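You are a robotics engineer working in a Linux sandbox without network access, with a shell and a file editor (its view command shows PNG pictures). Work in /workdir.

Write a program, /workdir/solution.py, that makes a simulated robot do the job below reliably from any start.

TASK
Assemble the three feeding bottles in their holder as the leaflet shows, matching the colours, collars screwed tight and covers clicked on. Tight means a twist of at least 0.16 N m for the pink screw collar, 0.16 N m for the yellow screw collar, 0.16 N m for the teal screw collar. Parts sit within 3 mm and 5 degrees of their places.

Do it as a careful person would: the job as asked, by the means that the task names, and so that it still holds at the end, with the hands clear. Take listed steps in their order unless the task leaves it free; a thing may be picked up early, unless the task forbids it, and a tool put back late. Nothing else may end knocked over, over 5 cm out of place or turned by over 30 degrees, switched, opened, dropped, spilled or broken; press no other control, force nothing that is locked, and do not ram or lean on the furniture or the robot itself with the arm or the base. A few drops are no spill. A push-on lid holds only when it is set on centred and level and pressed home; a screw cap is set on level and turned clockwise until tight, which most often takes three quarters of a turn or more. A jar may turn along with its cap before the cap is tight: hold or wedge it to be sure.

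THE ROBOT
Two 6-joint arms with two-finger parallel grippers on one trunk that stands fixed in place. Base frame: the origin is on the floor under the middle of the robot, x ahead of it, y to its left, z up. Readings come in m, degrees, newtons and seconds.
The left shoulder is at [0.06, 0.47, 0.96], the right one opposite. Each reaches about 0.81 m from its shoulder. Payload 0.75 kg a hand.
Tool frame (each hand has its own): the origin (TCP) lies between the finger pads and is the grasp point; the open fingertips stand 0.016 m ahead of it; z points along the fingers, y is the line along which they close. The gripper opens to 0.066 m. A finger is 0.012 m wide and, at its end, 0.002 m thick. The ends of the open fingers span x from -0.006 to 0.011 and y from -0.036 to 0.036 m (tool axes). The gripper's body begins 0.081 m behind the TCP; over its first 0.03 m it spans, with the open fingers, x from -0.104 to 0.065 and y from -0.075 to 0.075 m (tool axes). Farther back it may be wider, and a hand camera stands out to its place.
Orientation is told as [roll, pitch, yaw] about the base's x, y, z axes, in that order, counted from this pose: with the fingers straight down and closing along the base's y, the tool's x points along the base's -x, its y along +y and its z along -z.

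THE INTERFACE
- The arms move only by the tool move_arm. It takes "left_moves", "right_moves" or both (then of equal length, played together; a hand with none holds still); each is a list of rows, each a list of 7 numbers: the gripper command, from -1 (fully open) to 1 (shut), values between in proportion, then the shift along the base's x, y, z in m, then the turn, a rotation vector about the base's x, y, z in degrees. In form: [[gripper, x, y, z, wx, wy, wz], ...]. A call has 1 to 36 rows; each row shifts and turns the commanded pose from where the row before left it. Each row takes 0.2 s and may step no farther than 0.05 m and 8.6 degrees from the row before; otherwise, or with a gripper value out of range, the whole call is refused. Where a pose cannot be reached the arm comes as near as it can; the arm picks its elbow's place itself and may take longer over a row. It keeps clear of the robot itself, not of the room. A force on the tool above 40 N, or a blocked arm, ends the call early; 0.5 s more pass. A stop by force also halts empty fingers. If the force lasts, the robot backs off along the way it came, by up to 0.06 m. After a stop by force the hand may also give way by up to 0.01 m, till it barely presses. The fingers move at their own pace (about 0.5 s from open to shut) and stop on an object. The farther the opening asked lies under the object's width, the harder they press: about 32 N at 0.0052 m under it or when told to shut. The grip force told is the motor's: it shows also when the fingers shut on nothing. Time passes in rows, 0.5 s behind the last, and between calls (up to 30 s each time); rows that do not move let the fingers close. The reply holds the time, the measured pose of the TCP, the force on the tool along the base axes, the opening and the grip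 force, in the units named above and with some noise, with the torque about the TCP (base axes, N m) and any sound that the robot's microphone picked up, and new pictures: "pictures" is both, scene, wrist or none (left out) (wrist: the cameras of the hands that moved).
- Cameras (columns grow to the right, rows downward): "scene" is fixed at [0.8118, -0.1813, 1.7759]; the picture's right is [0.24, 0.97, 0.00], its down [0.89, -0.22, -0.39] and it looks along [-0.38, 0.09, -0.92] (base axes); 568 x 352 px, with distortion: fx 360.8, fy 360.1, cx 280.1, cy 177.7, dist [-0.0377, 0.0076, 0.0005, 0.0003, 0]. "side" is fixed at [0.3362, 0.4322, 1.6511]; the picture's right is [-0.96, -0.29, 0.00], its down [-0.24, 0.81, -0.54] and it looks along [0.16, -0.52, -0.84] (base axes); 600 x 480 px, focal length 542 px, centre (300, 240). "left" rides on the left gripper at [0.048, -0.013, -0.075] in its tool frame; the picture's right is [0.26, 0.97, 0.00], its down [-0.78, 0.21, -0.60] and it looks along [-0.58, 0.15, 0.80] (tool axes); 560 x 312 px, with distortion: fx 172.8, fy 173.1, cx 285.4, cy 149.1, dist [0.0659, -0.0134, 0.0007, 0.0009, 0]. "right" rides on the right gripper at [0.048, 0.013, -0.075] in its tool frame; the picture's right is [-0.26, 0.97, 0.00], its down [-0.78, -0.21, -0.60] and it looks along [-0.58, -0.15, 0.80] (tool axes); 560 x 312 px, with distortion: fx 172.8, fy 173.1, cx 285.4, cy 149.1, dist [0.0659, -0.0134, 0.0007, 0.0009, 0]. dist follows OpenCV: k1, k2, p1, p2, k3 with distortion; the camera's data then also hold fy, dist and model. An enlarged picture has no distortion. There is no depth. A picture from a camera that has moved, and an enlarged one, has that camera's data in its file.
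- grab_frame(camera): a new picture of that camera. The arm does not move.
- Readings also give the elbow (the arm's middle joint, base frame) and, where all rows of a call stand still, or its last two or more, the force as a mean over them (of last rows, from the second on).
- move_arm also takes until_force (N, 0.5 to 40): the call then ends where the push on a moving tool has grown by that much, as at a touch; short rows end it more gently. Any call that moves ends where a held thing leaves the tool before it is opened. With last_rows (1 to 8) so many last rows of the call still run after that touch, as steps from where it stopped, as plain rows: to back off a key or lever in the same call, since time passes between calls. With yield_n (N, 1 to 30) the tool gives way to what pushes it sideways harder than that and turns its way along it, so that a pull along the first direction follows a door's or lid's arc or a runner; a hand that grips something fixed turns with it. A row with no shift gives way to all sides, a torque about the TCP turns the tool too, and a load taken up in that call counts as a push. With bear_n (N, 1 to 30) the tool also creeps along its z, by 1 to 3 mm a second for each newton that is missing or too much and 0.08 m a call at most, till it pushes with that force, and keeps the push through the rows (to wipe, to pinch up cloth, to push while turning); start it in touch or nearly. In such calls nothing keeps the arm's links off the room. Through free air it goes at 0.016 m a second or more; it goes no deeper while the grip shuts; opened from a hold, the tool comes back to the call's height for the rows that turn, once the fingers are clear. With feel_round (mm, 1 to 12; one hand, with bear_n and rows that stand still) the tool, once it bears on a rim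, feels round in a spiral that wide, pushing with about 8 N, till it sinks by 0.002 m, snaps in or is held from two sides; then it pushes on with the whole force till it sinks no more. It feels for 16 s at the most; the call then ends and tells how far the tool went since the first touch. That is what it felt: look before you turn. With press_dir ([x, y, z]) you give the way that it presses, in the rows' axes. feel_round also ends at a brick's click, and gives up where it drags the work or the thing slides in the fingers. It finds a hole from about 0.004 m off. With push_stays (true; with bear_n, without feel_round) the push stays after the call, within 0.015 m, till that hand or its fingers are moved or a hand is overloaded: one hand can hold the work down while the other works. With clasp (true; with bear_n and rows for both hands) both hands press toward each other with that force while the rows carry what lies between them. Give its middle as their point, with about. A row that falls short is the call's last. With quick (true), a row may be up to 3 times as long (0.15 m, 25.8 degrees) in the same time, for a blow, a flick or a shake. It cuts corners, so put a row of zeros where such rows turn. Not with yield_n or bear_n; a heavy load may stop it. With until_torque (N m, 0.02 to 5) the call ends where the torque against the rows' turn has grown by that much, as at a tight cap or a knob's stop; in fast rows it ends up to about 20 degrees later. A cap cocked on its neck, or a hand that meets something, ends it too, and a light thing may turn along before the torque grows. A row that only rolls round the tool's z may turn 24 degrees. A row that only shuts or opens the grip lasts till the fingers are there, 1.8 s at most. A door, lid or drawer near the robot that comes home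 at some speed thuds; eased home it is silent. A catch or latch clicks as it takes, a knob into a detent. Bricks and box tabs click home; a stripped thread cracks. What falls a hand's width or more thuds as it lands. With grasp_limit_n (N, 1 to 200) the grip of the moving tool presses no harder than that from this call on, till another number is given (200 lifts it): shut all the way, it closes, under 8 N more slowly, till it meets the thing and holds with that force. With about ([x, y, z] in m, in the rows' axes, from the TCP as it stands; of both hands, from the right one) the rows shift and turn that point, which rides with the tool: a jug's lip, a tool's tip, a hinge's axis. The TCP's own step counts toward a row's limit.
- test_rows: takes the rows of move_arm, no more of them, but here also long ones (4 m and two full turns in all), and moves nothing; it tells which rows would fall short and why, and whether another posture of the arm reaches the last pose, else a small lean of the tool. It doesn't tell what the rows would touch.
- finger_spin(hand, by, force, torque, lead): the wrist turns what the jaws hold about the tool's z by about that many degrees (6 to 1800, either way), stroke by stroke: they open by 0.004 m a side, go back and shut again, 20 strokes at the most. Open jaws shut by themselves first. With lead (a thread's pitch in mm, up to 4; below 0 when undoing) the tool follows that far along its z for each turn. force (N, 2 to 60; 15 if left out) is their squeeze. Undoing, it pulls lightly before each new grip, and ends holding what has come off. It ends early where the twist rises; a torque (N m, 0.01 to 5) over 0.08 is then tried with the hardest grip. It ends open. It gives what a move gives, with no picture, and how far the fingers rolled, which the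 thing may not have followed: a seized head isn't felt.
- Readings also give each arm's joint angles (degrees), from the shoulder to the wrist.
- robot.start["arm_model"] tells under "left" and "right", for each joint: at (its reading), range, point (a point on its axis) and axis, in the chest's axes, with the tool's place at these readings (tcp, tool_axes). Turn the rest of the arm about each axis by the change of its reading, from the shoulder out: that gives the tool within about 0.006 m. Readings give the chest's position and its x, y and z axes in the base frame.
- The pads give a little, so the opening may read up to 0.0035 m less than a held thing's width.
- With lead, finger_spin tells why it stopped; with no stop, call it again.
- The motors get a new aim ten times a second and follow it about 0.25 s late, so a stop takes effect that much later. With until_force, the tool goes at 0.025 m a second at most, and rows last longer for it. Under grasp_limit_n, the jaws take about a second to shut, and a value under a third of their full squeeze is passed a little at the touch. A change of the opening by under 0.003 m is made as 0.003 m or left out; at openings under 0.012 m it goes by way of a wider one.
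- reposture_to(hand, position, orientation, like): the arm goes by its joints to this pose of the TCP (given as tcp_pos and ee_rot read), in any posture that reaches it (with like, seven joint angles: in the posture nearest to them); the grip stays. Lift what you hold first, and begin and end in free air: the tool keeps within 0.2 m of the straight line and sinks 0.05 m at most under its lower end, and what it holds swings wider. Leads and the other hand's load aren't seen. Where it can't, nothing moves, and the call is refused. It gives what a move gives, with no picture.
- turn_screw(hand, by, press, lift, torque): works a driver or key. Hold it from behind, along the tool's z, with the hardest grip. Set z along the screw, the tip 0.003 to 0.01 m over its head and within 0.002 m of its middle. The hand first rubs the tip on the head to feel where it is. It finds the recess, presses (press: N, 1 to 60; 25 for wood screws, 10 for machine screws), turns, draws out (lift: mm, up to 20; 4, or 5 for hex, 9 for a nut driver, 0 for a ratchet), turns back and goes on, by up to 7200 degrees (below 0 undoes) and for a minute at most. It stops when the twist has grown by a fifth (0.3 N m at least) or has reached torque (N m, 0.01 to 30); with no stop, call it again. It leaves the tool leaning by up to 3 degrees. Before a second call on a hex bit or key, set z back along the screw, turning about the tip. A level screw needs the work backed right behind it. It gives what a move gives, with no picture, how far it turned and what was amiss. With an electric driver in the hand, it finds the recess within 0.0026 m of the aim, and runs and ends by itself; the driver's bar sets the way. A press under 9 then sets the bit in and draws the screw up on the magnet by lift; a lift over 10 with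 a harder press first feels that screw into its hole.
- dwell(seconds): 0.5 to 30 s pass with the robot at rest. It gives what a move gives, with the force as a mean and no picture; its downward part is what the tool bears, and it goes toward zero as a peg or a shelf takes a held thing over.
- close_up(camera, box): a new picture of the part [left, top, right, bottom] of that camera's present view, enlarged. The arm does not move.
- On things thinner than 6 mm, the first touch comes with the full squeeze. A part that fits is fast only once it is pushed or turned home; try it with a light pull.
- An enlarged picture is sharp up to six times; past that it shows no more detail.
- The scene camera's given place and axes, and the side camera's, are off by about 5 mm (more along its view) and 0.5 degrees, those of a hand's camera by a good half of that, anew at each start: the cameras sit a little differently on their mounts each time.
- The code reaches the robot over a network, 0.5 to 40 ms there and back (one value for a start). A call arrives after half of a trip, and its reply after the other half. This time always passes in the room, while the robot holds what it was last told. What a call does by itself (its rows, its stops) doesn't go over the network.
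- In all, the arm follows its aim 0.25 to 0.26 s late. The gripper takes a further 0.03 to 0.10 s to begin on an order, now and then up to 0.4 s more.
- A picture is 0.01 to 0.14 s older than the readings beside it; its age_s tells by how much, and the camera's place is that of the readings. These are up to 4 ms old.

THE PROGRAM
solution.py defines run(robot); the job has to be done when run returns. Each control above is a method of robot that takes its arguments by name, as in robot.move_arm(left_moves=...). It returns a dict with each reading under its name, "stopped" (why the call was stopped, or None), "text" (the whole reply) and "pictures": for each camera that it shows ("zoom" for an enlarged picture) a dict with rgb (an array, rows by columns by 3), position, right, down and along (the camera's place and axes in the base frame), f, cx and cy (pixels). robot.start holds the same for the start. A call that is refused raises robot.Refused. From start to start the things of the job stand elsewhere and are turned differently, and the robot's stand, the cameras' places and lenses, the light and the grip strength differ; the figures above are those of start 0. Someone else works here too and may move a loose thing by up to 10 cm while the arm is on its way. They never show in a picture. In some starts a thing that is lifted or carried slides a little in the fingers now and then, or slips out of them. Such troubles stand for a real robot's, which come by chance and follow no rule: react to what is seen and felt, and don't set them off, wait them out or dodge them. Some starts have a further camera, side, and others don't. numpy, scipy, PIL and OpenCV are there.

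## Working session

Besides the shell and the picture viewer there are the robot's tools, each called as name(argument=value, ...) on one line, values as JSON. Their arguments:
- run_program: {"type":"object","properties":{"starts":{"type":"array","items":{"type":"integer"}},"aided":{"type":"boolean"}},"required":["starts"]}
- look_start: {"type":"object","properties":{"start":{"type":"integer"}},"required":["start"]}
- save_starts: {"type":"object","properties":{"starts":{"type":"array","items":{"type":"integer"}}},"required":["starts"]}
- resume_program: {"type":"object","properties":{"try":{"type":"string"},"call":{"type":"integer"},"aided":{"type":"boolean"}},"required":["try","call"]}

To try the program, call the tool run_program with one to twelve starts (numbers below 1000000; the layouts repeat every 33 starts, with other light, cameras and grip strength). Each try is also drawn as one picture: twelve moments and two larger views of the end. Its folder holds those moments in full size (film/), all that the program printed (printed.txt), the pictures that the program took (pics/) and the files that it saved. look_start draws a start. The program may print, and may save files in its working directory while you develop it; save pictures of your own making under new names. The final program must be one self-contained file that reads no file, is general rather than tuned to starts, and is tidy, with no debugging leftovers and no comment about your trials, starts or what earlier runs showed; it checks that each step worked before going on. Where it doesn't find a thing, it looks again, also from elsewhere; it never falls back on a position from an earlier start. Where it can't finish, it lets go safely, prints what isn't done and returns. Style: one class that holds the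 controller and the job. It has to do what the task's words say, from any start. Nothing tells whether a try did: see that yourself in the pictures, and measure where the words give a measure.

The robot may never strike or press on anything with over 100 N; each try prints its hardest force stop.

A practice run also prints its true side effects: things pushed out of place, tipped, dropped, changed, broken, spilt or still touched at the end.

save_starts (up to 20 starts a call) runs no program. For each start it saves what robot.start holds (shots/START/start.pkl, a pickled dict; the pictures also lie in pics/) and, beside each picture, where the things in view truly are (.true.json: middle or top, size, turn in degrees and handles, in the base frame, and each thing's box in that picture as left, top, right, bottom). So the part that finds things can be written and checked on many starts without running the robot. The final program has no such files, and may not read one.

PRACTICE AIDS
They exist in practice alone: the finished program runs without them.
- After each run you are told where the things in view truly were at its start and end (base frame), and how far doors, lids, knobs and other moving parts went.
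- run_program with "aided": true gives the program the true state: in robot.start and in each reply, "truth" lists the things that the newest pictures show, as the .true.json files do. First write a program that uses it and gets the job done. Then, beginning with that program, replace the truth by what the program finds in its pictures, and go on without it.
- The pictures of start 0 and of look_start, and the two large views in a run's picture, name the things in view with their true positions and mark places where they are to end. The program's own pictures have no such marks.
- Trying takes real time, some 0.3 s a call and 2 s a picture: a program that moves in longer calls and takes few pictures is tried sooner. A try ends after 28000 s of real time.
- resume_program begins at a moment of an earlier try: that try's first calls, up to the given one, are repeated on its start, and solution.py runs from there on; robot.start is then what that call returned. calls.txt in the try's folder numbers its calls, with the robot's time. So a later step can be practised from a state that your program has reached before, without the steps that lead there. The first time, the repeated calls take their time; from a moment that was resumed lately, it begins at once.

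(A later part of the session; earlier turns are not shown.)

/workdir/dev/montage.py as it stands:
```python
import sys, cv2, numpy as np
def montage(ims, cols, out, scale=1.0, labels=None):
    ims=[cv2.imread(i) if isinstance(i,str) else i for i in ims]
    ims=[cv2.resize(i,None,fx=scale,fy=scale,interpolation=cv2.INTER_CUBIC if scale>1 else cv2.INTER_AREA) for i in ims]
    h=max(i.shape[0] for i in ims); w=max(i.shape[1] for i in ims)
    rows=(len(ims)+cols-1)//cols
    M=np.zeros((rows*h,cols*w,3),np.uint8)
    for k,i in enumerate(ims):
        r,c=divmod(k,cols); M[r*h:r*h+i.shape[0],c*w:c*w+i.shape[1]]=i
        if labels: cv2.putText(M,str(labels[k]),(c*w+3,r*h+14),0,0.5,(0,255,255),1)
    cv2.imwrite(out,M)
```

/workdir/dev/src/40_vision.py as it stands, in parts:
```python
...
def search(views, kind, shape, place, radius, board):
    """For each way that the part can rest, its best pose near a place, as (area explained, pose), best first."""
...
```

run_program(starts=[108,109,110,111,112,113,114,115])

```text
start 108: the program ran to its end; ended at 643 s after 522 calls; force stops 0; side effects: none; picture: runs/022_start108/film.png
truly, at the start (base frame, m): pink feeding bottle middle [0.397, 0.047, 0.805], turned 116.0 degrees; blue vent tube middle [0.623, 0.228, 0.764], turned 128.0 degrees; silicone teat middle [0.442, -0.254, 0.773], turned 103.0 degrees; yellow feeding bottle middle [0.398, 0.143, 0.805], turned -100.0 degrees; blue vent tube middle [0.515, 0.105, 0.764], turned 37.0 degrees; silicone teat middle [0.687, -0.367, 0.773], turned 164.0 degrees; teal feeding bottle middle [0.446, 0.339, 0.765], turned 178.0 degrees; blue vent tube middle [0.547, 0.247, 0.759], turned -23.0 degrees; silicone teat middle [0.409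, -0.191, 0.773], turned -47.0 degrees; pink screw collar middle [0.481, -0.436, 0.763], turned 171.0 degrees; pink teat cover middle [0.68, -0.273, 0.776], turned 108.0 degrees; yellow screw collar middle [0.403, -0.11, 0.763], turned 162.0 degrees; yellow teat cover middle [0.744, -0.566, 0.763], turned 32.0 degrees; teal screw collar middle [0.561, -0.306, 0.763], turned 151.0 degrees; teal teat cover middle [0.395, -0.389, 0.776], turned 76.0 degrees; bottle holder middle [0.56, -0.095, 0.768], turned -90.0 degrees
truly, at the end (base frame, m): pink feeding bottle middle [0.56, -0.014, 0.814], turned 66.0 degrees; blue vent tube middle [0.56, -0.014, 0.834], turned 92.0 degrees; silicone teat middle [0.559, -0.095, 0.891], turned 79.0 degrees; yellow feeding bottle middle [0.56, -0.094, 0.814], turned -144.0 degrees; blue vent tube middle [0.56, -0.175, 0.834], turned 49.0 degrees; silicone teat middle [0.561, -0.014, 0.891], turned 167.0 degrees; teal feeding bottle middle [0.559, -0.175, 0.814], turned -75.0 degrees; blue vent tube middle [0.56, -0.095, 0.834], turned 79.0 degrees; silicone teat middle [0.559, -0.175, 0.891], turned -47.0 degrees; pink screw collar middle [0.481, -0.436, 0.763], turned 171.0 degrees; pink teat cover middle [0.68, -0.273, 0.776], turned 108.0 degrees; yellow screw collar middle [0.403, -0.11, 0.763], turned 162.0 degrees; yellow teat cover middle [0.744, -0.566, 0.763], turned 32.0 degrees; teal screw collar middle [0.561, -0.306, 0.763], turned 151.0 degrees; teal teat cover middle [0.395, -0.389, 0.776], turned 76.0 degrees; bottle holder middle [0.56, -0.095, 0.768], turned -90.0 degrees
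Trying again: the teat of the yellow bottle does not sit well

start 109: the program ran to its end; ended at 640 s after 522 calls; force stops 0; side effects: feed teat1 is still touched; picture: runs/022_start109/film.png
truly, at the start (base frame, m): pink feeding bottle middle [0.429, 0.264, 0.805], turned -93.0 degrees; blue vent tube middle [0.367, 0.258, 0.764], turned 180.0 degrees; silicone teat middle [0.294, -0.066, 0.773], turned 56.0 degrees; yellow feeding bottle middle [0.321, 0.198, 0.805], turned -19.0 degrees; blue vent tube middle [0.32, 0.13, 0.764], turned 97.0 degrees; silicone teat middle [0.38, -0.415, 0.767], turned -34.0 degrees; teal feeding bottle middle [0.669, 0.361, 0.765], turned 91.0 degrees; blue vent tube middle [0.314, 0.011, 0.764], turned 179.0 degrees; silicone teat middle [0.296, -0.261, 0.773], turned -47.0 degrees; pink screw collar middle [0.396, -0.327, 0.763], turned -67.0 degrees; pink teat cover middle [0.615, -0.356, 0.77], turned 6.0 degrees; yellow screw collar middle [0.459, -0.405, 0.76], turned 166.0 degrees; yellow teat cover middle [0.457, -0.207, 0.776], turned -86.0 degrees; teal screw collar middle [0.31, -0.333, 0.763], turned 159.0 degrees; teal teat cover middle [0.572, -0.22, 0.776], turned -38.0 degrees; bottle holder middle [0.46, -0.045, 0.768], turned -90.0 degrees
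truly, at the end (base frame, m): pink feeding bottle middle [0.46, 0.035, 0.814], turned -65.0 degrees; silicone teat middle [0.464, 0.038, 0.925], turned 94.0 degrees; yellow feeding bottle middle [0.46, -0.046, 0.814], turned 25.0 degrees; blue vent tube middle [0.46, -0.124, 0.834], turned 42.0 degrees; silicone teat middle [0.46, -0.046, 0.891], turned 104.0 degrees; teal feeding bottle middle [0.46, -0.124, 0.814], turned 112.0 degrees; blue vent tube middle [0.461, 0.036, 0.834], turned 64.0 degrees; silicone teat middle [0.46, -0.124, 0.891], turned -40.0 degrees; pink screw collar middle [0.396, -0.327, 0.763], turned -67.0 degrees; pink teat cover middle [0.615, -0.356, 0.77], turned 6.0 degrees; yellow screw collar middle [0.459, -0.405, 0.76], turned 166.0 degrees; yellow teat cover middle [0.457, -0.207, 0.776], turned -86.0 degrees; teal screw collar middle [0.31, -0.333, 0.763], turned 159.0 degrees; teal teat cover middle [0.572, -0.22, 0.776], turned -38.0 degrees; bottle holder middle [0.46, -0.045, 0.768], turned -90.0 degrees; bottle work board middle [0.435, -0.045, 0.767], turned -90.0 degrees
Trying again: the teat of the yellow bottle does not sit well

start 110: the program ran to its end; ended at 640 s after 540 calls; force stops 0; side effects: none; picture: runs/022_start110/film.png
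truly, at the start (base frame, m): pink feeding bottle middle [0.519, 0.234, 0.805], turned 28.0 degrees; blue vent tube middle [0.36, 0.341, 0.757], turned 153.0 degrees; silicone teat middle [0.337, -0.215, 0.773], turned 26.0 degrees; yellow feeding bottle middle [0.448, 0.338, 0.805], turned -152.0 degrees; blue vent tube middle [0.326, 0.226, 0.758], turned 118.0 degrees; silicone teat middle [0.602, -0.328, 0.773], turned 174.0 degrees; teal feeding bottle middle [0.594, 0.341, 0.805], turned -106.0 degrees; blue vent tube middle [0.521, 0.364, 0.783], turned -148.0 degrees; silicone teat middle [0.432, -0.177, 0.773], turned -128.0 degrees; pink screw collar middle [0.632, -0.16, 0.763], turned -85.0 degrees; pink teat cover middle [0.524, -0.162, 0.776], turned -176.0 degrees; yellow screw collar middle [0.376, -0.086, 0.763], turned 157.0 degrees; yellow teat cover middle [0.53, -0.285, 0.776], turned -38.0 degrees; teal screw collar middle [0.363, -0.286, 0.763], turned 43.0 degrees; teal teat cover middle [0.612, -0.239, 0.776], turned 25.0 degrees; bottle holder middle [0.51, 0.005, 0.768], turned -90.0 degrees
truly, at the end (base frame, m): pink feeding bottle middle [0.51, 0.085, 0.814], turned 56.0 degrees; blue vent tube middle [0.51, 0.086, 0.834], turned -24.0 degrees; silicone teat middle [0.509, -0.076, 0.891], turned -40.0 degrees; yellow feeding bottle middle [0.51, 0.006, 0.814], turned -128.0 degrees; blue vent tube middle [0.51, -0.075, 0.834], turned 65.0 degrees; silicone teat middle [0.606, 0.024, 0.763], turned -135.0 degrees; teal feeding bottle middle [0.51, -0.075, 0.814], turned -106.0 degrees; blue vent tube middle [0.51, 0.005, 0.834], turned -129.0 degrees; silicone teat middle [0.51, 0.006, 0.891], turned -144.0 degrees; pink screw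 collar middle [0.632, -0.16, 0.763], turned -85.0 degrees; pink teat cover middle [0.524, -0.162, 0.776], turned -176.0 degrees; yellow screw collar middle [0.376, -0.086, 0.763], turned 157.0 degrees; yellow teat cover middle [0.53, -0.285, 0.776], turned -38.0 degrees; teal screw collar middle [0.363, -0.286, 0.763], turned 43.0 degrees; teal teat cover middle [0.612, -0.239, 0.776], turned 25.0 degrees; bottle holder middle [0.51, 0.005, 0.768], turned -90.0 degrees
Trying again: stopped in row 4 (left hand): the held thing left the tool; the commanded pose is now the measured one
Trying again: stopped in row 4 (left hand): the held thing left the tool; the commanded pose is now the measured one

start 111: the program ran to its end; ended at 643 s after 477 calls; force stops 0; side effects: none; picture: runs/022_start111/film.png
truly, at the start (base frame, m): pink feeding bottle middle [0.499, 0.202, 0.805], turned 79.0 degrees; blue vent tube middle [0.64, 0.27, 0.757], turned -46.0 degrees; silicone teat middle [0.35, -0.007, 0.773], turned 22.0 degrees; yellow feeding bottle middle [0.472, 0.301, 0.805], turned 86.0 degrees; blue vent tube middle [0.342, 0.072, 0.757], turned -92.0 degrees; silicone teat middle [0.338, -0.293, 0.773], turned 103.0 degrees; teal feeding bottle middle [0.388, 0.191, 0.805], turned 171.0 degrees; blue vent tube middle [0.363, 0.296, 0.764], turned 78.0 degrees; silicone teat middle [0.439, -0.437, 0.751], turned 31.0 degrees; pink screw collar middle [0.565, -0.386, 0.763], turned -106.0 degrees; pink teat cover middle [0.445, -0.288, 0.776], turned -8.0 degrees; yellow screw collar middle [0.513, -0.263, 0.763], turned 82.0 degrees; yellow teat cover middle [0.612, -0.226, 0.776], turned 43.0 degrees; teal screw collar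 middle [0.349, -0.232, 0.763], turned -85.0 degrees; teal teat cover middle [0.353, -0.107, 0.776], turned 100.0 degrees; bottle holder middle [0.51, -0.045, 0.768], turned -90.0 degrees
truly, at the end (base frame, m): pink feeding bottle middle [0.51, 0.035, 0.814], turned 92.0 degrees; blue vent tube middle [0.51, 0.034, 0.834], turned -160.0 degrees; silicone teat middle [0.51, 0.034, 0.891], turned -64.0 degrees; yellow feeding bottle middle [0.51, -0.045, 0.814], turned 100.0 degrees; blue vent tube middle [0.51, -0.045, 0.834], turned 87.0 degrees; silicone teat middle [0.511, -0.045, 0.891], turned 19.0 degrees; teal feeding bottle middle [0.509, -0.125, 0.814], turned -166.0 degrees; blue vent tube middle [0.509, -0.125, 0.834], turned 59.0 degrees; silicone teat middle [0.509, -0.124, 0.891], turned -142.0 degrees; pink screw collar middle [0.565, -0.386, 0.763], turned -106.0 degrees; pink teat cover middle [0.445, -0.288, 0.776], turned -8.0 degrees; yellow screw collar middle [0.513, -0.263, 0.763], turned 82.0 degrees; yellow teat cover middle [0.612, -0.226, 0.776], turned 43.0 degrees; teal screw collar middle [0.349, -0.232, 0.763], turned -85.0 degrees; teal teat cover middle [0.353, -0.107, 0.776], turned 100.0 degrees

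start 112: the program ran to its end; ended at 641 s after 505 calls; force stops 0; side effects: feed teat1 is still touched; picture: runs/022_start112/film.png
truly, at the start (base frame, m): pink feeding bottle middle [0.439, 0.209, 0.805], turned 169.0 degrees; blue vent tube middle [0.388, 0.082, 0.757], turned 98.0 degrees; silicone teat middle [0.399, -0.089, 0.773], turned -136.0 degrees; yellow feeding bottle middle [0.595, 0.303, 0.805], turned -5.0 degrees; blue vent tube middle [0.406, 0.045, 0.764], turned -33.0 degrees; silicone teat middle [0.617, -0.449, 0.751], turned -170.0 degrees; teal feeding bottle middle [0.424, 0.388, 0.765], turned 180.0 degrees; blue vent tube middle [0.571, 0.183, 0.764], turned -169.0 degrees; silicone teat middle [0.417, -0.44, 0.751], turned -68.0 degrees; pink screw collar middle [0.544, -0.362, 0.763], turned 24.0 degrees; pink teat cover middle [0.625, -0.299, 0.776], turned -145.0 degrees; yellow screw collar middle [0.434, -0.183, 0.763], turned 56.0 degrees; yellow teat cover middle [0.544, -0.244, 0.776], turned 160.0 degrees; teal screw collar middle [0.399, -0.261, 0.763], turned -16.0 degrees; teal teat cover middle [0.697, -0.394, 0.77], turned -161.0 degrees; bottle work board middle [0.535, -0.045, 0.767], turned -90.0 degrees
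truly, at the end (base frame, m): pink feeding bottle middle [0.561, 0.035, 0.814], turned 125.0 degrees; blue vent tube middle [0.56, -0.124, 0.834], turned -133.0 degrees; silicone teat middle [0.563, 0.034, 0.924], turned 128.0 degrees; yellow feeding bottle middle [0.56, -0.045, 0.814], turned -81.0 degrees; blue vent tube middle [0.561, 0.035, 0.834], turned 72.0 degrees; silicone teat middle [0.56, -0.124, 0.891], turned 173.0 degrees; teal feeding bottle middle [0.56, -0.125, 0.814], turned 102.0 degrees; blue vent tube middle [0.56, -0.044, 0.834], turned 77.0 degrees; silicone teat middle [0.56, -0.044, 0.891], turned 116.0 degrees; pink screw collar middle [0.544, -0.362, 0.763], turned 24.0 degrees; pink teat cover middle [0.625, -0.299, 0.776], turned -145.0 degrees; yellow screw collar middle [0.434, -0.183, 0.763], turned 56.0 degrees; yellow teat cover middle [0.544, -0.244, 0.776], turned 159.0 degrees; teal screw collar middle [0.399, -0.261, 0.763], turned -16.0 degrees; teal teat cover middle [0.697, -0.394, 0.77], turned -161.0 degrees; bottle holder middle [0.56, -0.045, 0.768], turned -90.0 degrees

start 113: the program ran to its end; ended at 643 s after 541 calls; force stops 2, the hardest at 41 N; side effects: none; picture: runs/022_start113/film.png
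truly, at the start (base frame, m): pink feeding bottle middle [0.566, 0.37, 0.765], turned 3.0 degrees; blue vent tube middle [0.371, 0.214, 0.764], turned -56.0 degrees; silicone teat middle [0.363, 0.071, 0.773], turned 65.0 degrees; yellow feeding bottle middle [0.641, 0.23, 0.805], turned 44.0 degrees; blue vent tube middle [0.363, 0.318, 0.783], turned 75.0 degrees; silicone teat middle [0.404, -0.29, 0.773], turned -3.0 degrees; teal feeding bottle middle [0.48, 0.271, 0.805], turned -71.0 degrees; blue vent tube middle [0.498, 0.129, 0.764], turned 54.0 degrees; silicone teat middle [0.345, -0.302, 0.773], turned -62.0 degrees; pink screw collar middle [0.377, -0.405, 0.76], turned -6.0 degrees; pink teat cover middle [0.385, -0.227, 0.776], turned 167.0 degrees; yellow screw collar middle [0.488, -0.362, 0.763], turned 156.0 degrees; yellow teat cover middle [0.573, -0.307, 0.776], turned -36.0 degrees; teal screw collar middle [0.623, -0.19, 0.763], turned 0.0 degrees; teal teat cover middle [0.391, -0.098, 0.776], turned 104.0 degrees; bottle work board middle [0.485, -0.045, 0.767], turned -90.0 degrees
truly, at the end (base frame, m): pink feeding bottle middle [0.566, 0.37, 0.765], turned 3.0 degrees; blue vent tube middle [0.371, 0.214, 0.764], turned -56.0 degrees; silicone teat middle [0.367, 0.076, 0.773], turned 47.0 degrees; yellow feeding bottle middle [0.641, 0.23, 0.805], turned 44.0 degrees; blue vent tube middle [0.363, 0.318, 0.783], turned 75.0 degrees; silicone teat middle [0.404, -0.29, 0.773], turned -3.0 degrees; teal feeding bottle middle [0.56, -0.091, 0.79], turned -71.0 degrees; blue vent tube middle [0.498, 0.129, 0.764], turned 54.0 degrees; silicone teat middle [0.345, -0.302, 0.773], turned -62.0 degrees; pink screw collar middle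 [0.377, -0.405, 0.76], turned -6.0 degrees; pink teat cover middle [0.385, -0.227, 0.776], turned 167.0 degrees; yellow screw collar middle [0.488, -0.362, 0.763], turned 156.0 degrees; yellow teat cover middle [0.573, -0.307, 0.776], turned -35.0 degrees; teal screw collar middle [0.623, -0.19, 0.763], turned 0.0 degrees; teal teat cover middle [0.387, -0.102, 0.776], turned 104.0 degrees; bottle work board middle [0.485, -0.045, 0.767], turned -90.0 degrees
Trying again: stopped in row 4 (left hand): the held thing left the tool; the commanded pose is now the measured one
Trying again: stopped in row 9 (left hand): the force on the tool passed its limit at 40 N (the readings are from after the stop); the commanded pose is now the measured one
Trying again: stopped in row 8 (left hand): the force on the tool passed its limit at 41 N (the readings are from after the stop); the commanded pose is now the measured one
Trying again: stopped in row 7 (right hand): the held thing left the tool; the commanded pose is now the measured one
Trying again: the bottle of the teal bottle does not sit well
Trying again: a bottle is not where it was seen
Trying again: a bottle is not in the fingers
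Trying again: a bottle is not where it was seen
Trying again: a bottle is not where it was seen

start 114: the program ran to its end; ended at 641 s after 521 calls; force stops 0; side effects: none; picture: runs/022_start114/film.png
truly, at the start (base frame, m): pink feeding bottle middle [0.376, 0.241, 0.805], turned -13.0 degrees; blue vent tube middle [0.389, 0.129, 0.764], turned 8.0 degrees; silicone teat middle [0.375, -0.185, 0.773], turned -150.0 degrees; yellow feeding bottle middle [0.631, 0.185, 0.805], turned -169.0 degrees; blue vent tube middle [0.521, 0.246, 0.764], turned 1.0 degrees; silicone teat middle [0.385, -0.062, 0.773], turned -135.0 degrees; teal feeding bottle middle [0.38, 0.042, 0.805], turned 118.0 degrees; blue vent tube middle [0.595, 0.366, 0.783], turned -81.0 degrees; silicone teat middle [0.362, -0.251, 0.773], turned 89.0 degrees; pink screw collar middle [0.502, -0.258, 0.763], turned -167.0 degrees; pink teat cover middle [0.633, -0.247, 0.776], turned -93.0 degrees; yellow screw collar middle [0.662, -0.326, 0.759], turned 76.0 degrees; yellow teat cover middle [0.582, -0.323, 0.776], turned 20.0 degrees; teal screw collar middle [0.429, -0.286, 0.763], turned -90.0 degrees; teal teat cover middle [0.595, -0.163, 0.776], turned -90.0 degrees; bottle work board middle [0.485, 0.005, 0.767], turned -90.0 degrees
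truly, at the end (base frame, m): pink feeding bottle middle [0.51, 0.085, 0.814], turned -67.0 degrees; blue vent tube middle [0.51, 0.005, 0.834], turned 71.0 degrees; silicone teat middle [0.509, 0.005, 0.891], turned -170.0 degrees; yellow feeding bottle middle [0.51, 0.006, 0.814], turned 160.0 degrees; blue vent tube middle [0.51, 0.085, 0.834], turned 4.0 degrees; silicone teat middle [0.51, 0.084, 0.891], turned -120.0 degrees; teal feeding bottle middle [0.511, -0.075, 0.814], turned 102.0 degrees; blue vent tube middle [0.511, -0.075, 0.834], turned -79.0 degrees; silicone teat middle [0.512, -0.075, 0.891], turned 103.0 degrees; pink screw collar middle [0.502, -0.258, 0.763], turned -167.0 degrees; pink teat cover middle [0.633, -0.247, 0.776], turned -93.0 degrees; yellow screw collar middle [0.662, -0.326, 0.759], turned 76.0 degrees; yellow teat cover middle [0.582, -0.323, 0.776], turned 20.0 degrees; teal screw collar middle [0.429, -0.286, 0.763], turned -90.0 degrees; teal teat cover middle [0.595, -0.163, 0.776], turned -90.0 degrees; bottle holder middle [0.51, 0.005, 0.768], turned -90.0 degrees

start 115: the program ran to its end; ended at 641 s after 519 calls; force stops 0; side effects: none; picture: runs/022_start115/film.png
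truly, at the start (base frame, m): pink feeding bottle middle [0.331, -0.045, 0.805], turned 28.0 degrees; blue vent tube middle [0.326, 0.182, 0.764], turned -131.0 degrees; silicone teat middle [0.543, -0.155, 0.773], turned -111.0 degrees; yellow feeding bottle middle [0.29, 0.254, 0.805], turned -173.0 degrees; blue vent tube middle [0.481, 0.246, 0.764], turned 176.0 degrees; silicone teat middle [0.299, -0.181, 0.773], turned 100.0 degrees; teal feeding bottle middle [0.423, 0.331, 0.805], turned 83.0 degrees; blue vent tube middle [0.425, 0.173, 0.764], turned 180.0 degrees; silicone teat middle [0.563, -0.342, 0.773], turned 24.0 degrees; pink screw collar middle [0.389, -0.244, 0.763], turned -159.0 degrees; pink teat cover middle [0.545, -0.24, 0.776], turned -90.0 degrees; yellow screw collar middle [0.46, -0.163, 0.763], turned -90.0 degrees; yellow teat cover middle [0.29, -0.304, 0.776], turned 74.0 degrees; teal screw collar middle [0.335, 0.068, 0.763], turned 67.0 degrees; teal teat cover middle [0.448, -0.333, 0.776], turned -176.0 degrees; bottle work board middle [0.435, 0.005, 0.767], turned -90.0 degrees
truly, at the end (base frame, m): pink feeding bottle middle [0.461, 0.085, 0.814], turned 27.0 degrees; blue vent tube middle [0.46, 0.005, 0.834], turned 29.0 degrees; silicone teat middle [0.461, 0.005, 0.891], turned -153.0 degrees; yellow feeding bottle middle [0.46, 0.005, 0.814], turned 119.0 degrees; blue vent tube middle [0.461, 0.085, 0.834], turned 3.0 degrees; silicone teat middle [0.458, -0.074, 0.891], turned 79.0 degrees; teal feeding bottle middle [0.459, -0.074, 0.814], turned 2.0 degrees; blue vent tube middle [0.459, -0.074, 0.834], turned 25.0 degrees; silicone teat middle [0.461, 0.085, 0.891], turned 31.0 degrees; pink screw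 collar middle [0.389, -0.244, 0.763], turned -159.0 degrees; pink teat cover middle [0.545, -0.24, 0.776], turned -90.0 degrees; yellow screw collar middle [0.46, -0.163, 0.763], turned -90.0 degrees; yellow teat cover middle [0.29, -0.304, 0.776], turned 74.0 degrees; teal screw collar middle [0.335, 0.068, 0.763], turned 67.0 degrees; teal teat cover middle [0.448, -0.333, 0.776], turned -176.0 degrees; bottle holder middle [0.46, 0.005, 0.768], turned -90.0 degrees
Trying again: a bottle does not keep still
/workdir/dev/devjob.py:76: RuntimeWarning: invalid value encountered in arccos
  else: more='at %s tilt %.1f'%((apply(inverse(s.board)@T,shape.anchor*(w[0]=='locate'))*1e3).round(1),np.degrees(np.arccos(T[2,2])))
Trying again: a teat is not where it was seen
Trying again: a teat is not where it was seen
```

```bash
cd /workdir/runs; cat > ../dev/hk.py <<'E'
import sys,glob,re,numpy as np
kind=sys.argv[1]
def vec(l,key=''): return np.array(re.search(key+r'\[(.*?)\]',l).group(1).split(),float)
for d in sorted(glob.glob('/workdir/runs/%s*'%sys.argv[2])):
    last=''; o=None; gap=''
    for l in open(d+'/log.txt'):
        w=l.split()
        if len(w)<4: continue
        if w[2]=='gripped': gap=w[3][:4]+'/'+w[4][:3]
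        if w[2]=='inspect': last=l
        if w[2]=='seat':
            if o: print(o)
            o='%s %s g%s n%s sl%s:'%(d[-3:],w[0],gap,w[4],vec(l).round().astype(int)) if ' '+kind in last else None
        if o is None: continue
        if w[2]=='dipped' and len(sys.argv)>3: v=vec(l); o+=' (%.1f/%.1f'%(np.hypot(*v[:2]),v[2])
        if w[2]=='hooked' and len(sys.argv)>3: v=vec(l); o+=' %.1f/%.1f)'%(np.hypot(*v[:2]),v[2])
        if w[2]=='down': o+=' %.1f'%vec(l)[2]
        if w[2]=='relaxed': o+='>%.1f'%float(w[3])
        if w[2]=='seated': v=vec(l); o+=' => z%.1f t%.0f %s'%(v[2],np.hypot(*v[3:5]),l[l.index(']')+2:][:10]); print(o); o=None
        if w[2]=='MISHAP' and o: print(o,'MISHAP',' '.join(w[3:12])); o=None
E
python ../dev/hk.py teat 022; grep -h "end real" 022*/log.txt
```

```text
108 255 g26.4/7.4 n4 sl[55 37]: 1.6 => z1.5 t0 0.47 0.87 
108 281 g27.6/8.8 n4 sl[42 24]: 5.2>6.2 2.0 => z1.3 t0 0.47 0.85 
108 317 g27.6/7.2 n4 sl[46 28]: 1.0 => z0.9 t0 0.28 0.98 
108 341 g28.8/4.8 n4 sl[55 37]: 1.5 => z1.4 t1 0.50 0.88 
108 362 g28.8/2.7 n4 sl[50 32]: 2.4 => z1.2 t1 0.39 0.88 
108 385 g28.4/7.2 n4 sl[14 32]: 1.4 => z1.1 t1 0.49 0.92 
108 409 g28.6/3.9 n4 sl[55 37]: 1.2 => z1.0 t0 0.48 0.90 
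108 436 g29.0/7.2 n4 sl[50 32]: 0.3 => z3.0 t10 0.24 0.76 
109 311 g26.2/3.1 n4 sl[45 27]: 1.6 => z0.0 t0 0.45 0.93 
109 336 g27.1/3.5 n4 sl[40 22]: 4.4 => z5.0 t19 0.58 0.99 
109 388 g29.2/4.5 n4 sl[16 34]: 2.2 => z0.0 t0 0.47 0.93 
109 417 g26.7/3.6 n4 sl[38 20]: -0.1 => z0.2 t1 0.53 0.98 
109 442 g28.3/4.8 n4 sl[50 32]: -0.8 => z-1.0 t1 0.50 0.93 
109 466 g29.2/4.9 n4 sl[51 33]: 0.2 => z0.8 t1 0.55 0.95 
109 489 g28.8/7.3 n4 sl[44 26]: 5.3>5.5 0.3 => z0.3 t2 0.49 0.97 
110 225 g25.6/5.4 n4 sl[63 45]: 6.7>18.9 7.1>7.6 2.1 => z-0.1 t0 0.63 0.96 
110 275 g25.9/6.8 n4 sl[49 31]: -0.3 => z0.8 t1 0.51 0.98 
110 302 g26.3/8.1 n4 sl[39 21]: -0.5 => z-0.4 t1 0.60 0.95 
110 330 g29.2/3.7 n4 sl[14 32]: 4.6>5.1 2.4 => z-0.2 t1 0.62 0.97 
110 458 g28.8/7.9 n4 sl[49 31]: -0.3 => z0.6 t1 0.56 0.97 
111 238 g25.8/3.7 n4 sl[44 26]: 2.0 => z0.4 t1 0.64 0.98 
111 262 g26.1/3.5 n4 sl[38 20]: 1.2 => z0.3 t0 0.60 0.95 
111 288 g26.1/8.0 n4 sl[57 75]: 7.1>2.4 => z0.6 t0 0.55 1.00 
111 315 g28.2/7.8 n4 sl[49 31]: 0.5 => z1.8 t1 0.58 0.96 
111 341 g28.5/5.4 n4 sl[49 31]: 0.0 => z1.3 t1 0.57 0.96 
111 368 g29.1/10. n4 sl[44 26]: 0.8 => z-0.0 t0 0.53 0.96 
111 394 g28.8/12. n4 sl[50 32]: 0.5 => z0.5 t1 0.60 0.96 
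111 416 g27.9/9.6 n4 sl[49 31]: -1.6 => z0.8 t1 0.56 0.94 
111 442 g28.5/4.8 n4 sl[43 25]: 0.8 => z0.6 t0 0.57 0.98 
111 464 g29.1/9.0 n4 sl[49 31]: -0.4 => z0.3 t1 0.62 0.98 
112 254 g26.4/8.4 n4 sl[55 37]: 5.8>6.3 -0.5 => z0.6 t1 0.56 0.98 
112 292 g25.6/4.5 n4 sl[52 70]: 2.1 => z0.3 t0 0.38 0.96 
112 316 g27.2/7.1 n4 sl[57 75]: 6.5>6.4 0.5 => z0.1 t0 0.34 0.93 
112 354 g29.4/8.1 n4 sl[55 37]: 0.4 => z0.1 t0 0.48 0.99 
112 381 g29.6/6.9 n4 sl[54 36]: 1.5 => z1.0 t1 0.55 0.92 
112 404 g29.0/8.5 n4 sl[49 31]: 1.9 => z1.0 t1 0.49 0.99 
112 428 g28.8/5.2 n4 sl[53 35]: 4.1 => z0.4 t0 0.51 0.97 
112 454 g28.8/8.4 n4 sl[53 35]: 1.1 => z1.1 t1 0.59 0.92 
112 480 g28.6/4.5 n4 sl[50 32]: 2.1 => z1.2 t1 0.60 0.98 
114 225 g26.6/8.4 n4 sl[46 28]: 1.8 => z-0.7 t0 0.61 0.92 
114 253 g26.9/9.3 n4 sl[45 27]: -0.9 => z-0.5 t1 0.56 0.95 
114 278 g27.3/10. n4 sl[38 20]: -0.6 => z0.7 t1 0.54 0.98 
114 302 g28.7/9.6 n4 sl[14 32]: 5.5>5.0 6.1>5.7 1.0 => z0.5 t1 0.64 0.91 
114 351 g29.0/4.5 n4 sl[53 35]: -1.3 => z0.5 t1 0.60 0.92 
114 374 g28.7/7.4 n4 sl[13 31]: 2.3 => z0.3 t1 0.61 0.98 
114 398 g28.7/4.2 n4 sl[16 34]: 2.0 => z0.7 t1 0.68 0.96 
114 423 g28.7/6.1 n4 sl[54 36]: 0.0 => z0.7 t1 0.67 0.98 
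114 450 g28.3/4.6 n4 sl[46 28]: -1.3 => z0.1 t1 0.62 0.98 
114 477 g28.3/7.0 n4 sl[48 30]: -0.4 => z0.5 t1 0.55 0.97 
114 501 g28.7/4.1 n4 sl[54 36]: 1.0 => z1.3 t1 0.62 0.98 
115 340 g26.1/6.6 n4 sl[59 41]: 6.1>6.1 0.2 => z0.3 t0 0.47 0.97 
115 382 g25.4/4.5 n4 sl[45 27]: 1.7 => z0.7 t1 0.56 0.98 
115 410 g26.1/8.2 n4 sl[45 27]: -0.2 => z0.3 t1 0.50 0.97 
115 437 g29.3/9.6 n4 sl[44 26]: -1.7 => z1.9 t0 0.27 0.97 
115 467 g28.5/2.4 n4 sl[48 30]: 0.1 => z0.7 t1 0.58 0.90 
 522   608  end real 1700 cpu 112
 522   639  end real 1732 cpu 222
 540   635  end real 1634 cpu 107
 477   638  end real 1645 cpu 65
 505   640  end real 1606 cpu 62
 541   638  end real 1932 cpu 791
 521   640  end real 1667 cpu 64
 519   639  end real 1596 cpu 98
```

```bash
cd /workdir/runs; sed -n '17,200p' 022_start113/log.txt | cut -c1-200 | grep -v "stack\|track" | head -70
```

```text
  33    66  ===== calibrated real 94 cpu 8
  48    76  surveyed 15 of 15 pcov:t1/q0.91 tcov:t0/q0.88 ycov:t0/q0.78 ycol:t1/q0.77 pcol:t24/q0.73 tcol:t0/q0.73 pbot:t91/q0.46 tub:t78/q0.75 tub:t78/q0.71 tub:t1/q0.67 tbot:t0/q0.40 ybot:t0/q0.38 t
  48    76  plan left 2.476 True 50.000 50.000
  50    95  locate bottle d [-0.8 -0.7  0.1  0.8 -0.7 -0. ] 0.69 0.79 at [ -5.8 316.5  52.6] tilt 1.1
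  52    96  locate bottle d [-0.3 -0.2 -0.3  0.2 -0.1  0. ] 0.63 0.89 at [ -6.1 316.3  52.2] tilt 1.4
  55   100  gripped 49.700 15.600 [ 2.9 -1.6  1. ]
  57   103  MISHAP stopped in row 4 (left hand): the held thing left the tool; the commanded pose is now the measured one @ advance:1908 pick:1677 lift_clear:1685 lift:1056 move_line:1020 move_through
  57   103  ===== bottle 3 real 176 cpu 23
  59   105  aside 0.340 [ 0.399 -0.005  0.746] [0. 0. 1.]
  61   109  inspect bottle d [ 0.2 -2.9 -0.1 -8.3 -1.3 -0.1] 1.00 0.57 in hand [1.7 3.2 8.8] axis [-0.758  0.133 -0.639]
  61   109  aside 0.295 [ 0.399 -0.005  0.746] [0. 0. 1.]
  63   111  inspect bottle d [-0.3 -0.3 -0.4 -0.4 -0.1  0. ] 1.00 0.65 in hand [2.2 3.  8.8] axis [-0.756  0.14  -0.639]
  65   115  MISHAP stopped in row 9 (left hand): the force on the tool passed its limit at 40 N (the readings are from after the stop); the commanded pose is now the mea @ free_hands:1918 set_aside:17
  65   115  ===== bottle 3 real 224 cpu 24
  67   117  aside 0.292 [ 0.399 -0.005  0.746] [0. 0. 1.]
  69   119  inspect bottle d [-0.4  0.1 -4.   0.2 -1.6  0. ] 1.00 0.62 in hand [ 5.9  2.4 10.5] axis [-0.738  0.136 -0.661]
  71   124  MISHAP stopped in row 8 (left hand): the force on the tool passed its limit at 41 N (the readings are from after the stop); the commanded pose is now the mea @ free_hands:1918 set_aside:17
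  71   124  ===== bottle 3 real 257 cpu 25
  73   126  aside 0.280 [ 0.399 -0.005  0.746] [0. 0. 1.]
  75   128  inspect bottle d [-4.4  0.3 -4.  -0.1 11.8  0.1] 1.00 0.62 in hand [ 9.5  2.1 13.1] axis [-0.858  0.137 -0.495]
  75   128  aside 0.360 [ 0.399 -0.005  0.746] [0. 0. 1.]
  77   130  inspect bottle d [ 1.2  0.7 -0.4  1.2  1.8 -0. ] 1.00 0.59 in hand [ 9.   2.3 14.9] axis [-0.875  0.117 -0.469]
  98   146  surveyed 14 of 15 pcov:t0/q0.91 tcov:t0/q0.88 ycov:t0/q0.79 pbot:t87/q0.51 pcol:t24/q0.76 ycol:t0/q0.75 tcol:t0/q0.73 tub:t79/q0.76 tub:t79/q0.71 tub:t0/q0.68 tbot:t0/q0.40 ybot:t0/q0.38 t
  98   146  plan right 0.070 True 50.000 25.000
 100   169  locate bottle d [-1.2 -1.  -0.6  0.5 -0.6 -0. ] 0.49 0.84 at [-87.9  46.8  52.4] tilt 0.8
 102   170  locate bottle d [-0.2 -0.1  0.   0.1 -0.1 -0. ] 0.49 0.80 at [-88.   46.8  52.5] tilt 0.9
 105   174  gripped 49.200 15.500 [ 2.3  0.5 -1.1]
 108   176  inspect bottle d [ 1.6  0.4 -5.2  0.1 -0.2 -0. ] 1.00 0.76 in hand [ 2.5  0.5 12.4] axis [-0.427 -0.005 -0.904]
 108   176  seat cost 2 [25.3 25.3]
 109   179  MISHAP stopped in row 7 (right hand): the held thing left the tool; the commanded pose is now the measured one @ advance:1909 seat:1731 travel:1068 go_clear:1094 move_joints:1014 follow:10
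 109   179  ===== bottle 3 real 381 cpu 43
 177   220  surveyed 14 of 15 pcov:t0/q0.88 tcov:t0/q0.84 ycov:t1/q0.81 tbot:t89/q0.55 pbot:t88/q0.51 tcol:t0/q0.78 pcol:t24/q0.75 tub:t79/q0.78 ycol:t0/q0.72 tub:t79/q0.73 tub:t0/q0.52 ybot:t0/q0.31 
 177   220  plan right 0.557 True 50.000 45.000
 179   253  locate bottle d [-1.4  0.1  0.6 -0.1  0.5 -0.5] 0.77 0.85 at [-96.6  84.   25.5] tilt 88.0
 181   254  locate bottle d [ 0.4 -0.1 -0.2  0.1 -0.3 -0.1] 0.67 0.82 at [-96.2  84.   25.3] tilt 88.3
 186   260  gripped 49.900 15.200 [ 1.9 -3.   5.6]
 189   262  inspect bottle d [ 0.4 -0.2  5.4 -2.4 12.7 -1.3] 1.00 0.65 in hand [ -9.6  -3.  -12.3] axis [-0.531 -0.005 -0.847]
 189   262  seat cost 2 [32.1 32.1]
 192   271  inspect bottle d [-0.   0.5 -0.4  0.  -3.4  0.1] 1.00 0.69 in hand [ -8.4  -2.6 -12.6] axis [-0.479 -0.006 -0.878]
 194   272  inspect bottle d [ 0.5  0.2  0.1 -0.5  3.8  0. ] 1.00 0.67 in hand [-10.   -2.2 -11.8] axis [-0.536  0.002 -0.844]
 196   274  lined [ 0.2  0.1 -1.9 -0.5  0.2 -0.9]
 198   276  inspect bottle d [ -1.7   0.6  -5.7   1.  -10.9   0.1] 1.00 0.67 in hand [-2.2 -1.8 -9.6] axis [-0.367 -0.011 -0.93 ]
 198   276  down [-2.2  0.5 10.6] [2.0, 2.4, 6.9]
 203   280  seated bottle d [-21.1   0.1   2.5  -0.  -24.5  -0. ] 0.25 0.75 at [ 24.5 -80.5  15.3] tilt 24.5
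 203   280  MISHAP the bottle of the teal bottle does not sit well @ advance:1909 seat:1767
 203   280  ===== bottle 3 real 722 cpu 184
 271   321  surveyed 15 of 15 pcov:t0/q0.88 tcov:t0/q0.82 ycov:t0/q0.81 pbot:t88/q0.52 pcol:t24/q0.73 tub:t79/q0.76 ycol:t0/q0.72 tub:t79/q0.72 tcol:t0/q0.67 tub:t0/q0.57 ybot:t0/q0.31 tbot:t92/q0.28 
 273   356  seated bottle d [-7.5 -7.1  3.4  8.9 -8.7 -0. ] 0.25 0.64 at [ 24.6 -79.7  13. ] tilt 12.4
 273   356  plan right 0.262 True 50.000 25.000
 275   360  locate bottle d [ 6.3 18.1 -3.9 -8.9  8.5 -0. ] 0.49 0.49 at [ 22.9 -69.7  60.9] tilt 0.2
 275   360  MISHAP a bottle is not where it was seen @ advance:1908 pick:1656 locate:1531
 275   360  ===== bottle 3 real 998 cpu 337
 343   400  surveyed 15 of 15 pcov:t0/q0.87 tcov:t0/q0.82 ycov:t0/q0.80 pbot:t88/q0.52 pcol:t24/q0.74 tub:t80/q0.78 ycol:t0/q0.72 tub:t79/q0.72 tcol:t0/q0.67 tub:t0/q0.57 tea:t0/q0.48 ybot:t0/q0.28 te
 345   436  seated bottle d [-7.8 -7.1  3.9  8.7 -9.1  0. ] 0.24 0.64 at [ 24.9 -80.1  13.5] tilt 12.6
 345   436  plan right 0.276 True 50.000 20.000
 347   440  locate bottle d [ 7.6 18.4 -2.4 -9.5  9.5 -0.1] 0.46 0.55 at [ 24.1 -69.7  62.8] tilt 0.9
 347   440  plan right 0.162 True 50.000 25.000
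 349   443  locate bottle d [13.9 -5.6 -1.9  0.3 -0.5  0. ] 0.45 0.50 at [ 38.  -75.2  60.9] tilt 0.4
 349   443  plan right 0.064 True 50.000 25.000
 351   445  locate bottle d [-0.3  0.1 -0.1 -0.5 -0.1  0. ] 0.37 0.54 at [ 37.7 -75.1  60.7] tilt 0.9
 353   447  locate bottle d [-0.2 -0.3  0.2 -0.2  0.1 -0. ] 0.32 0.59 at [ 37.5 -75.4  60.9] tilt 1.1
 356   452  gripped 0.000 5.300 [ 1.8  1.6 -0.1]
 356   452  MISHAP a bottle is not in the fingers @ advance:1908 pick:1678 inspect:1545
 356   452  ===== bottle 3 real 1286 cpu 485
 424   493  surveyed 15 of 15 pcov:t0/q0.88 tcov:t0/q0.83 ycov:t1/q0.81 pbot:t87/q0.52 tcol:t0/q0.76 pcol:t24/q0.75 ycol:t0/q0.72 tub:t79/q0.75 tub:t79/q0.72 tbot:t91/q0.32 tub:t0/q0.51 ybot:t0/q0.29 
 426   528  seated bottle d [-15.2 -14.9   2.9  16.9 -16.7  -0. ] 0.32 0.68 at [ 23.8 -80.5  15.8] tilt 23.7
 426   528  plan right 0.509 True 50.000 20.000
 428   533  locate bottle d [  6.   16.9 -31.   29.  -61.4 -10.2] 0.34 0.42 at [ 14.8 -78.8  33.4] tilt 90.9
 428   533  MISHAP a bottle is not where it was seen @ advance:1908 pick:1656 locate:1531
 428   533  ===== bottle 3 real 1575 cpu 635
```

View /workdir/runs/022_start113/film.png

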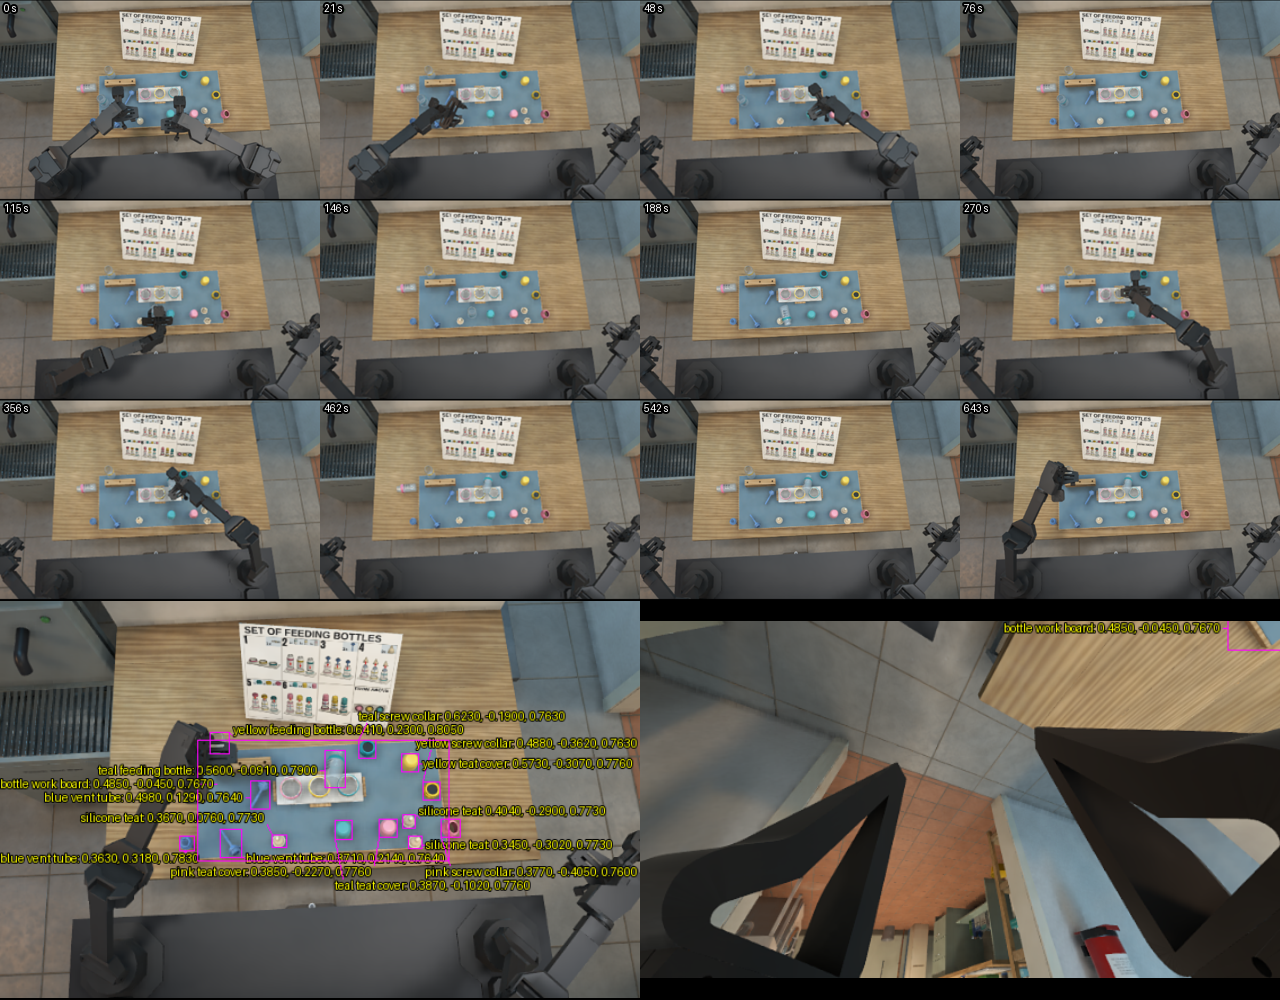

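```bash
cd /workdir/runs/022_start113; cat > ../../dev/cl.sh <<'E'
awk -v a=$2 -v b=$3 '$1>=a && $1<=b' /workdir/runs/$1/calls.log | grep move_arm | sed -e 's/move_arm//' -e 's/ M \[[^]]*\]//' -e 's/{}//' -e 's/\(left\|right\) joints allow[^|]*//' -e 's/stopped in row \([0-9]*\) ([a-z ]*): the \(....\).*/STOP \1 \2/' | cut -c1-${4:-170}
E
sh ../../dev/cl.sh 022_start113 55 66; sh ../../dev/cl.sh 022_start113 105 112;  sh ../../dev/cl.sh 022_start113 186 202; cd ../../dev; python - <<'E'
from montage import montage
import glob
R='../runs/022_start113/v/'
L=[glob.glob(R+'%04d_%s*.jpg'%(n,k))[0] for n,k in ((61,'insp'),(108,'insp'),(189,'insp'),(194,'insp'),(198,'insp'),(203,'seated'))]
montage(L,2,'v/m1.png',1,labels=[l[-26:] for l in L])
E
```

```text
55  l 1 g1.00 [0. 0. 0. 0. 0. 0.] {'grasp_limit_n': 16} t 100.1 [475.2 265.4 826.5] [2.0, -50.4, 42.1] F [-0.5  1.  -1. ] gap 49.7 15.6  
56  l 1 g1.00 [0. 0. 0. 0. 0. 0.]  t 100.8 [475.3 265.4 826.6] [2.0, -50.4, 42.2] F [-0.6  0.7 -0.4] gap 49.7 15.2  
57  l 4 g1.00 [ 1.8 -1.9 39.8 -1.  -0.9 -0.1]  t 102.7 [476.4 264.5 860.6] [1.3, -50.4, 42.5] F [-0.1  0.3 -0.2] gap 37.0 13.0 STOP 4 held
58  l 1 g1.00 [0. 0. 0. 0. 0. 0.]  t 103.5 [476.4 264.4 860.7] [1.4, -50.4, 42.4] F [-1.3  2.2 -0.3] gap 36.7 14.5  
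59  l 4 g1.00 [ 1.6 -1.7 40.3 -1.  -0.9  0. ]  t 104.8 [476.2 264.7 887. ] [2.0, -50.3, 41.9] F [ 0.2  0.7 -4.9] gap 36.7 15.1  
60  l 15 g1.00 [ -85.3 -268.6  -54.7    1.     2.6  -37.9]  t 108.7 [396.   -6.7 862. ] [1.8, -49.8, 3.8] F [-1.6  0.1 10.7] gap 36.5 14.6  
62  l 6 g1.00 [-1.7 -3.7 -2.1  7.3  1.5 -7. ]  t 111.1 [394.8 -13.9 862.6] [10.2, -48.7, -8.9] F [-1.8  4.6 10.3] gap 36.5 14.4  
64  l 4 g1.00 [  0.3   9.4 -28.6   3.1   0.5  -0.5]  t 112.8 [396.8 -15.1 862.1] [11.6, -49.6, -11.2] F [-1.8 -2.8 23.9] gap 36.5 14.5  
65  l 9 g1.00 [ -3.3   7.9 -34.4   1.9   1.7   0.8]  t 115.2 [399.1 -15.3 862.6] [11.5, -50.4, -11.2] F [-0.3 -2.6  2.2] gap 36.5 14.4 STOP 9 forc
66  l 1 g1.00 [0. 0. 0. 0. 0. 0.]  t 116.0 [399.1 -15.2 862.6] [11.4, -50.4, -11.1] F [ 0.2 -1.9  2.1] gap 36.5 14.7  | stops so far: 1, the hardest at 40 N
105  r 1 g1.00 [0. 0. 0. 0. 0. 0.] {'grasp_limit_n': 16} t 173.6 [396.8   0.4 831.9] [-2.3, -26.4, 49.0] F [-1.9 -2.1  1.4] gap 49.2 15.5  | stops so far: 2, the hardest 
106  r 1 g1.00 [0. 0. 0. 0. 0. 0.]  t 174.4 [396.8   0.5 831.9] [-2.3, -26.4, 49.0] F [-2.9 -3.3  1. ] gap 49.2 15.1  | stops so far: 2, the hardest at 41 N
107  r 4 g1.00 [ 3.1  4.4 56.8  2.2 -1.5  0.1]  t 175.7 [397.9   2.4 864.2] [-2.1, -27.0, 48.9] F [-0.6 -1.1 -3.9] gap 49.2 15.3  | stops so far: 2, the hardest at 41 N
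109  r 11 g1.00 [ 107.1 -133.    -6.2   -3.2    3.2  -15.4]  t 178.8 [ 505.3 -116.2  928.3] [-2.3, -25.6, 34.2] F [-1.9 -1.6 -1. ] gap 16.1 0.1 STOP 7 held
110  l 1 g-0.82 [-0.1 -3.2 10.5 -0.8  0.   1.2]  t 179.5 [ 199.4  604.7 1045.7] [-1.1, -6.3, 47.3] F [-1.8 -0.9 -4.1] gap 60.5 0.1  | stops so far: 2, the hardest at 41 N
111  r 1 g1.00 [-0.1 -0.1 -0.  -0.1  0.1 -0. ]  t 180.3 [ 505.2 -116.2  928.4] [-2.3, -25.5, 34.2] F [-1.9 -2.1 -0.7] gap 0.0 6.3  | stops so far: 2, the hardest at 41 N
112  r 1 g0.70 [0. 0. 0. 0. 0. 0.]  t 181.2 [ 505.2 -116.2  928.5] [-2.3, -25.5, 34.2] F [-3.  -2.3 -1.2] gap 10.1 0.0  | stops so far: 2, the hardest at 41 N
186  r 1 g1.00 [0. 0. 0. 0. 0. 0.] {'grasp_limit_n': 16} t 259.8 [387.5  37.7 788.1] [3.8, 43.9, -164.4] F [ 0.5  6.5 12.9] gap 49.9 15.2  | stops so far: 2, the hardest 
187  r 1 g1.00 [0. 0. 0. 0. 0. 0.]  t 260.5 [388.5  37.  788.2] [3.8, 43.9, -164.5] F [-0.1  5.1 12.5] gap 49.9 15.3  | stops so far: 2, the hardest at 41 N
188  r 4 g1.00 [ 2.7  6.  59.3  2.4 -1.  -0.2]  t 261.8 [389.   30.5 808.6] [5.5, 42.7, -163.7] F [ 2.9  8.  -4.8] gap 49.7 14.1  | stops so far: 2, the hardest at 41 N
190  r 36 g1.00 [ 119.  -156.    28.4  109.2   20.4 -151.3]  t 269.9 [ 510.4 -120.9  862.7] [-3.8, -29.8, 4.1] F [1.7 2.  2. ] gap 49.7 14.5  | stops so far: 2, the harde
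191  r 2 g1.00 [-0.3 -0.1 -5.   0.   0.   0. ]  t 270.9 [ 510.1 -121.3  856.9] [-3.8, -29.8, 4.2] F [0.9 1.6 2.2] gap 49.7 15.2  | stops so far: 2, the hardest at 41 N
193  r 2 g1.00 [ 1.2  3.4 18.4  3.2 -0.9  1. ]  t 272.1 [ 508.8 -121.1  853.4] [-2.1, -29.3, 4.0] F [ 6.5  6.3 -2. ] gap 49.7 14.7  | stops so far: 2, the hardest at 41 N
195  r 1 g1.00 [-1.7  1.2 -2.6 -0.4 -2.8 -0.4]  t 273.1 [ 508.1 -121.8  850.6] [-2.6, -31.7, 3.9] F [ 6.9  5.7 -2.4] gap 49.7 14.7  | stops so far: 2, the hardest at 41 N
196  r 1 g1.00 [-0.4  0.3 -1.1  0.  -0.7 -0.1]  t 273.9 [ 507.9 -121.4  849. ] [-2.4, -32.7, 3.6] F [ 5.4  6.4 -2.5] gap 49.7 13.6  | stops so far: 2, the hardest at 41 N
197  r 6 g1.00 [ -3.3  -5.3 -43.5  -1.4   1.7   0.8]  t 275.6 [ 508.9 -121.2  834.5] [-2.4, -33.5, 5.0] F [2.  2.4 6.9] gap 49.4 13.8  | stops so far: 2, the hardest at 4
199  r 3 g1.00 [-0.2 -0.1 -9.7  0.   0.   0. ]  t 277.0 [ 512.2 -121.3  832. ] [-2.1, -34.3, 5.2] F [3.6 1.  9.1] gap 49.4 13.3  | stops so far: 2, the hardest at 41 N
200  r 1 g1.00 [ 5.9  3.6 21.7  1.4 -1.8  0.4]  t 277.8 [ 512.5 -121.5  831.6] [-2.1, -34.2, 5.4] F [3.5 2.8 3.6] gap 49.4 13.3  | stops so far: 2, the hardest at 41 N
201  r 1 g-0.82 [0. 0. 0. 0. 0. 0.]  t 278.5 [ 511.  -120.7  830.9] [-1.5, -34.2, 4.4] F [2.4 2.9 0.6] gap 60.5 0.2  | stops so far: 2, the hardest at 41 N
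202  r 4 g-0.82 [-12.9   0.1  48.4   0.6  -0.6   0.1]  t 279.8 [ 499.7 -121.1  868.7] [-1.7, -34.1, 4.8] F [ 5.4  5.1 -2.7] gap 60.5 0.1  | stops so far: 2, the hardest a
```

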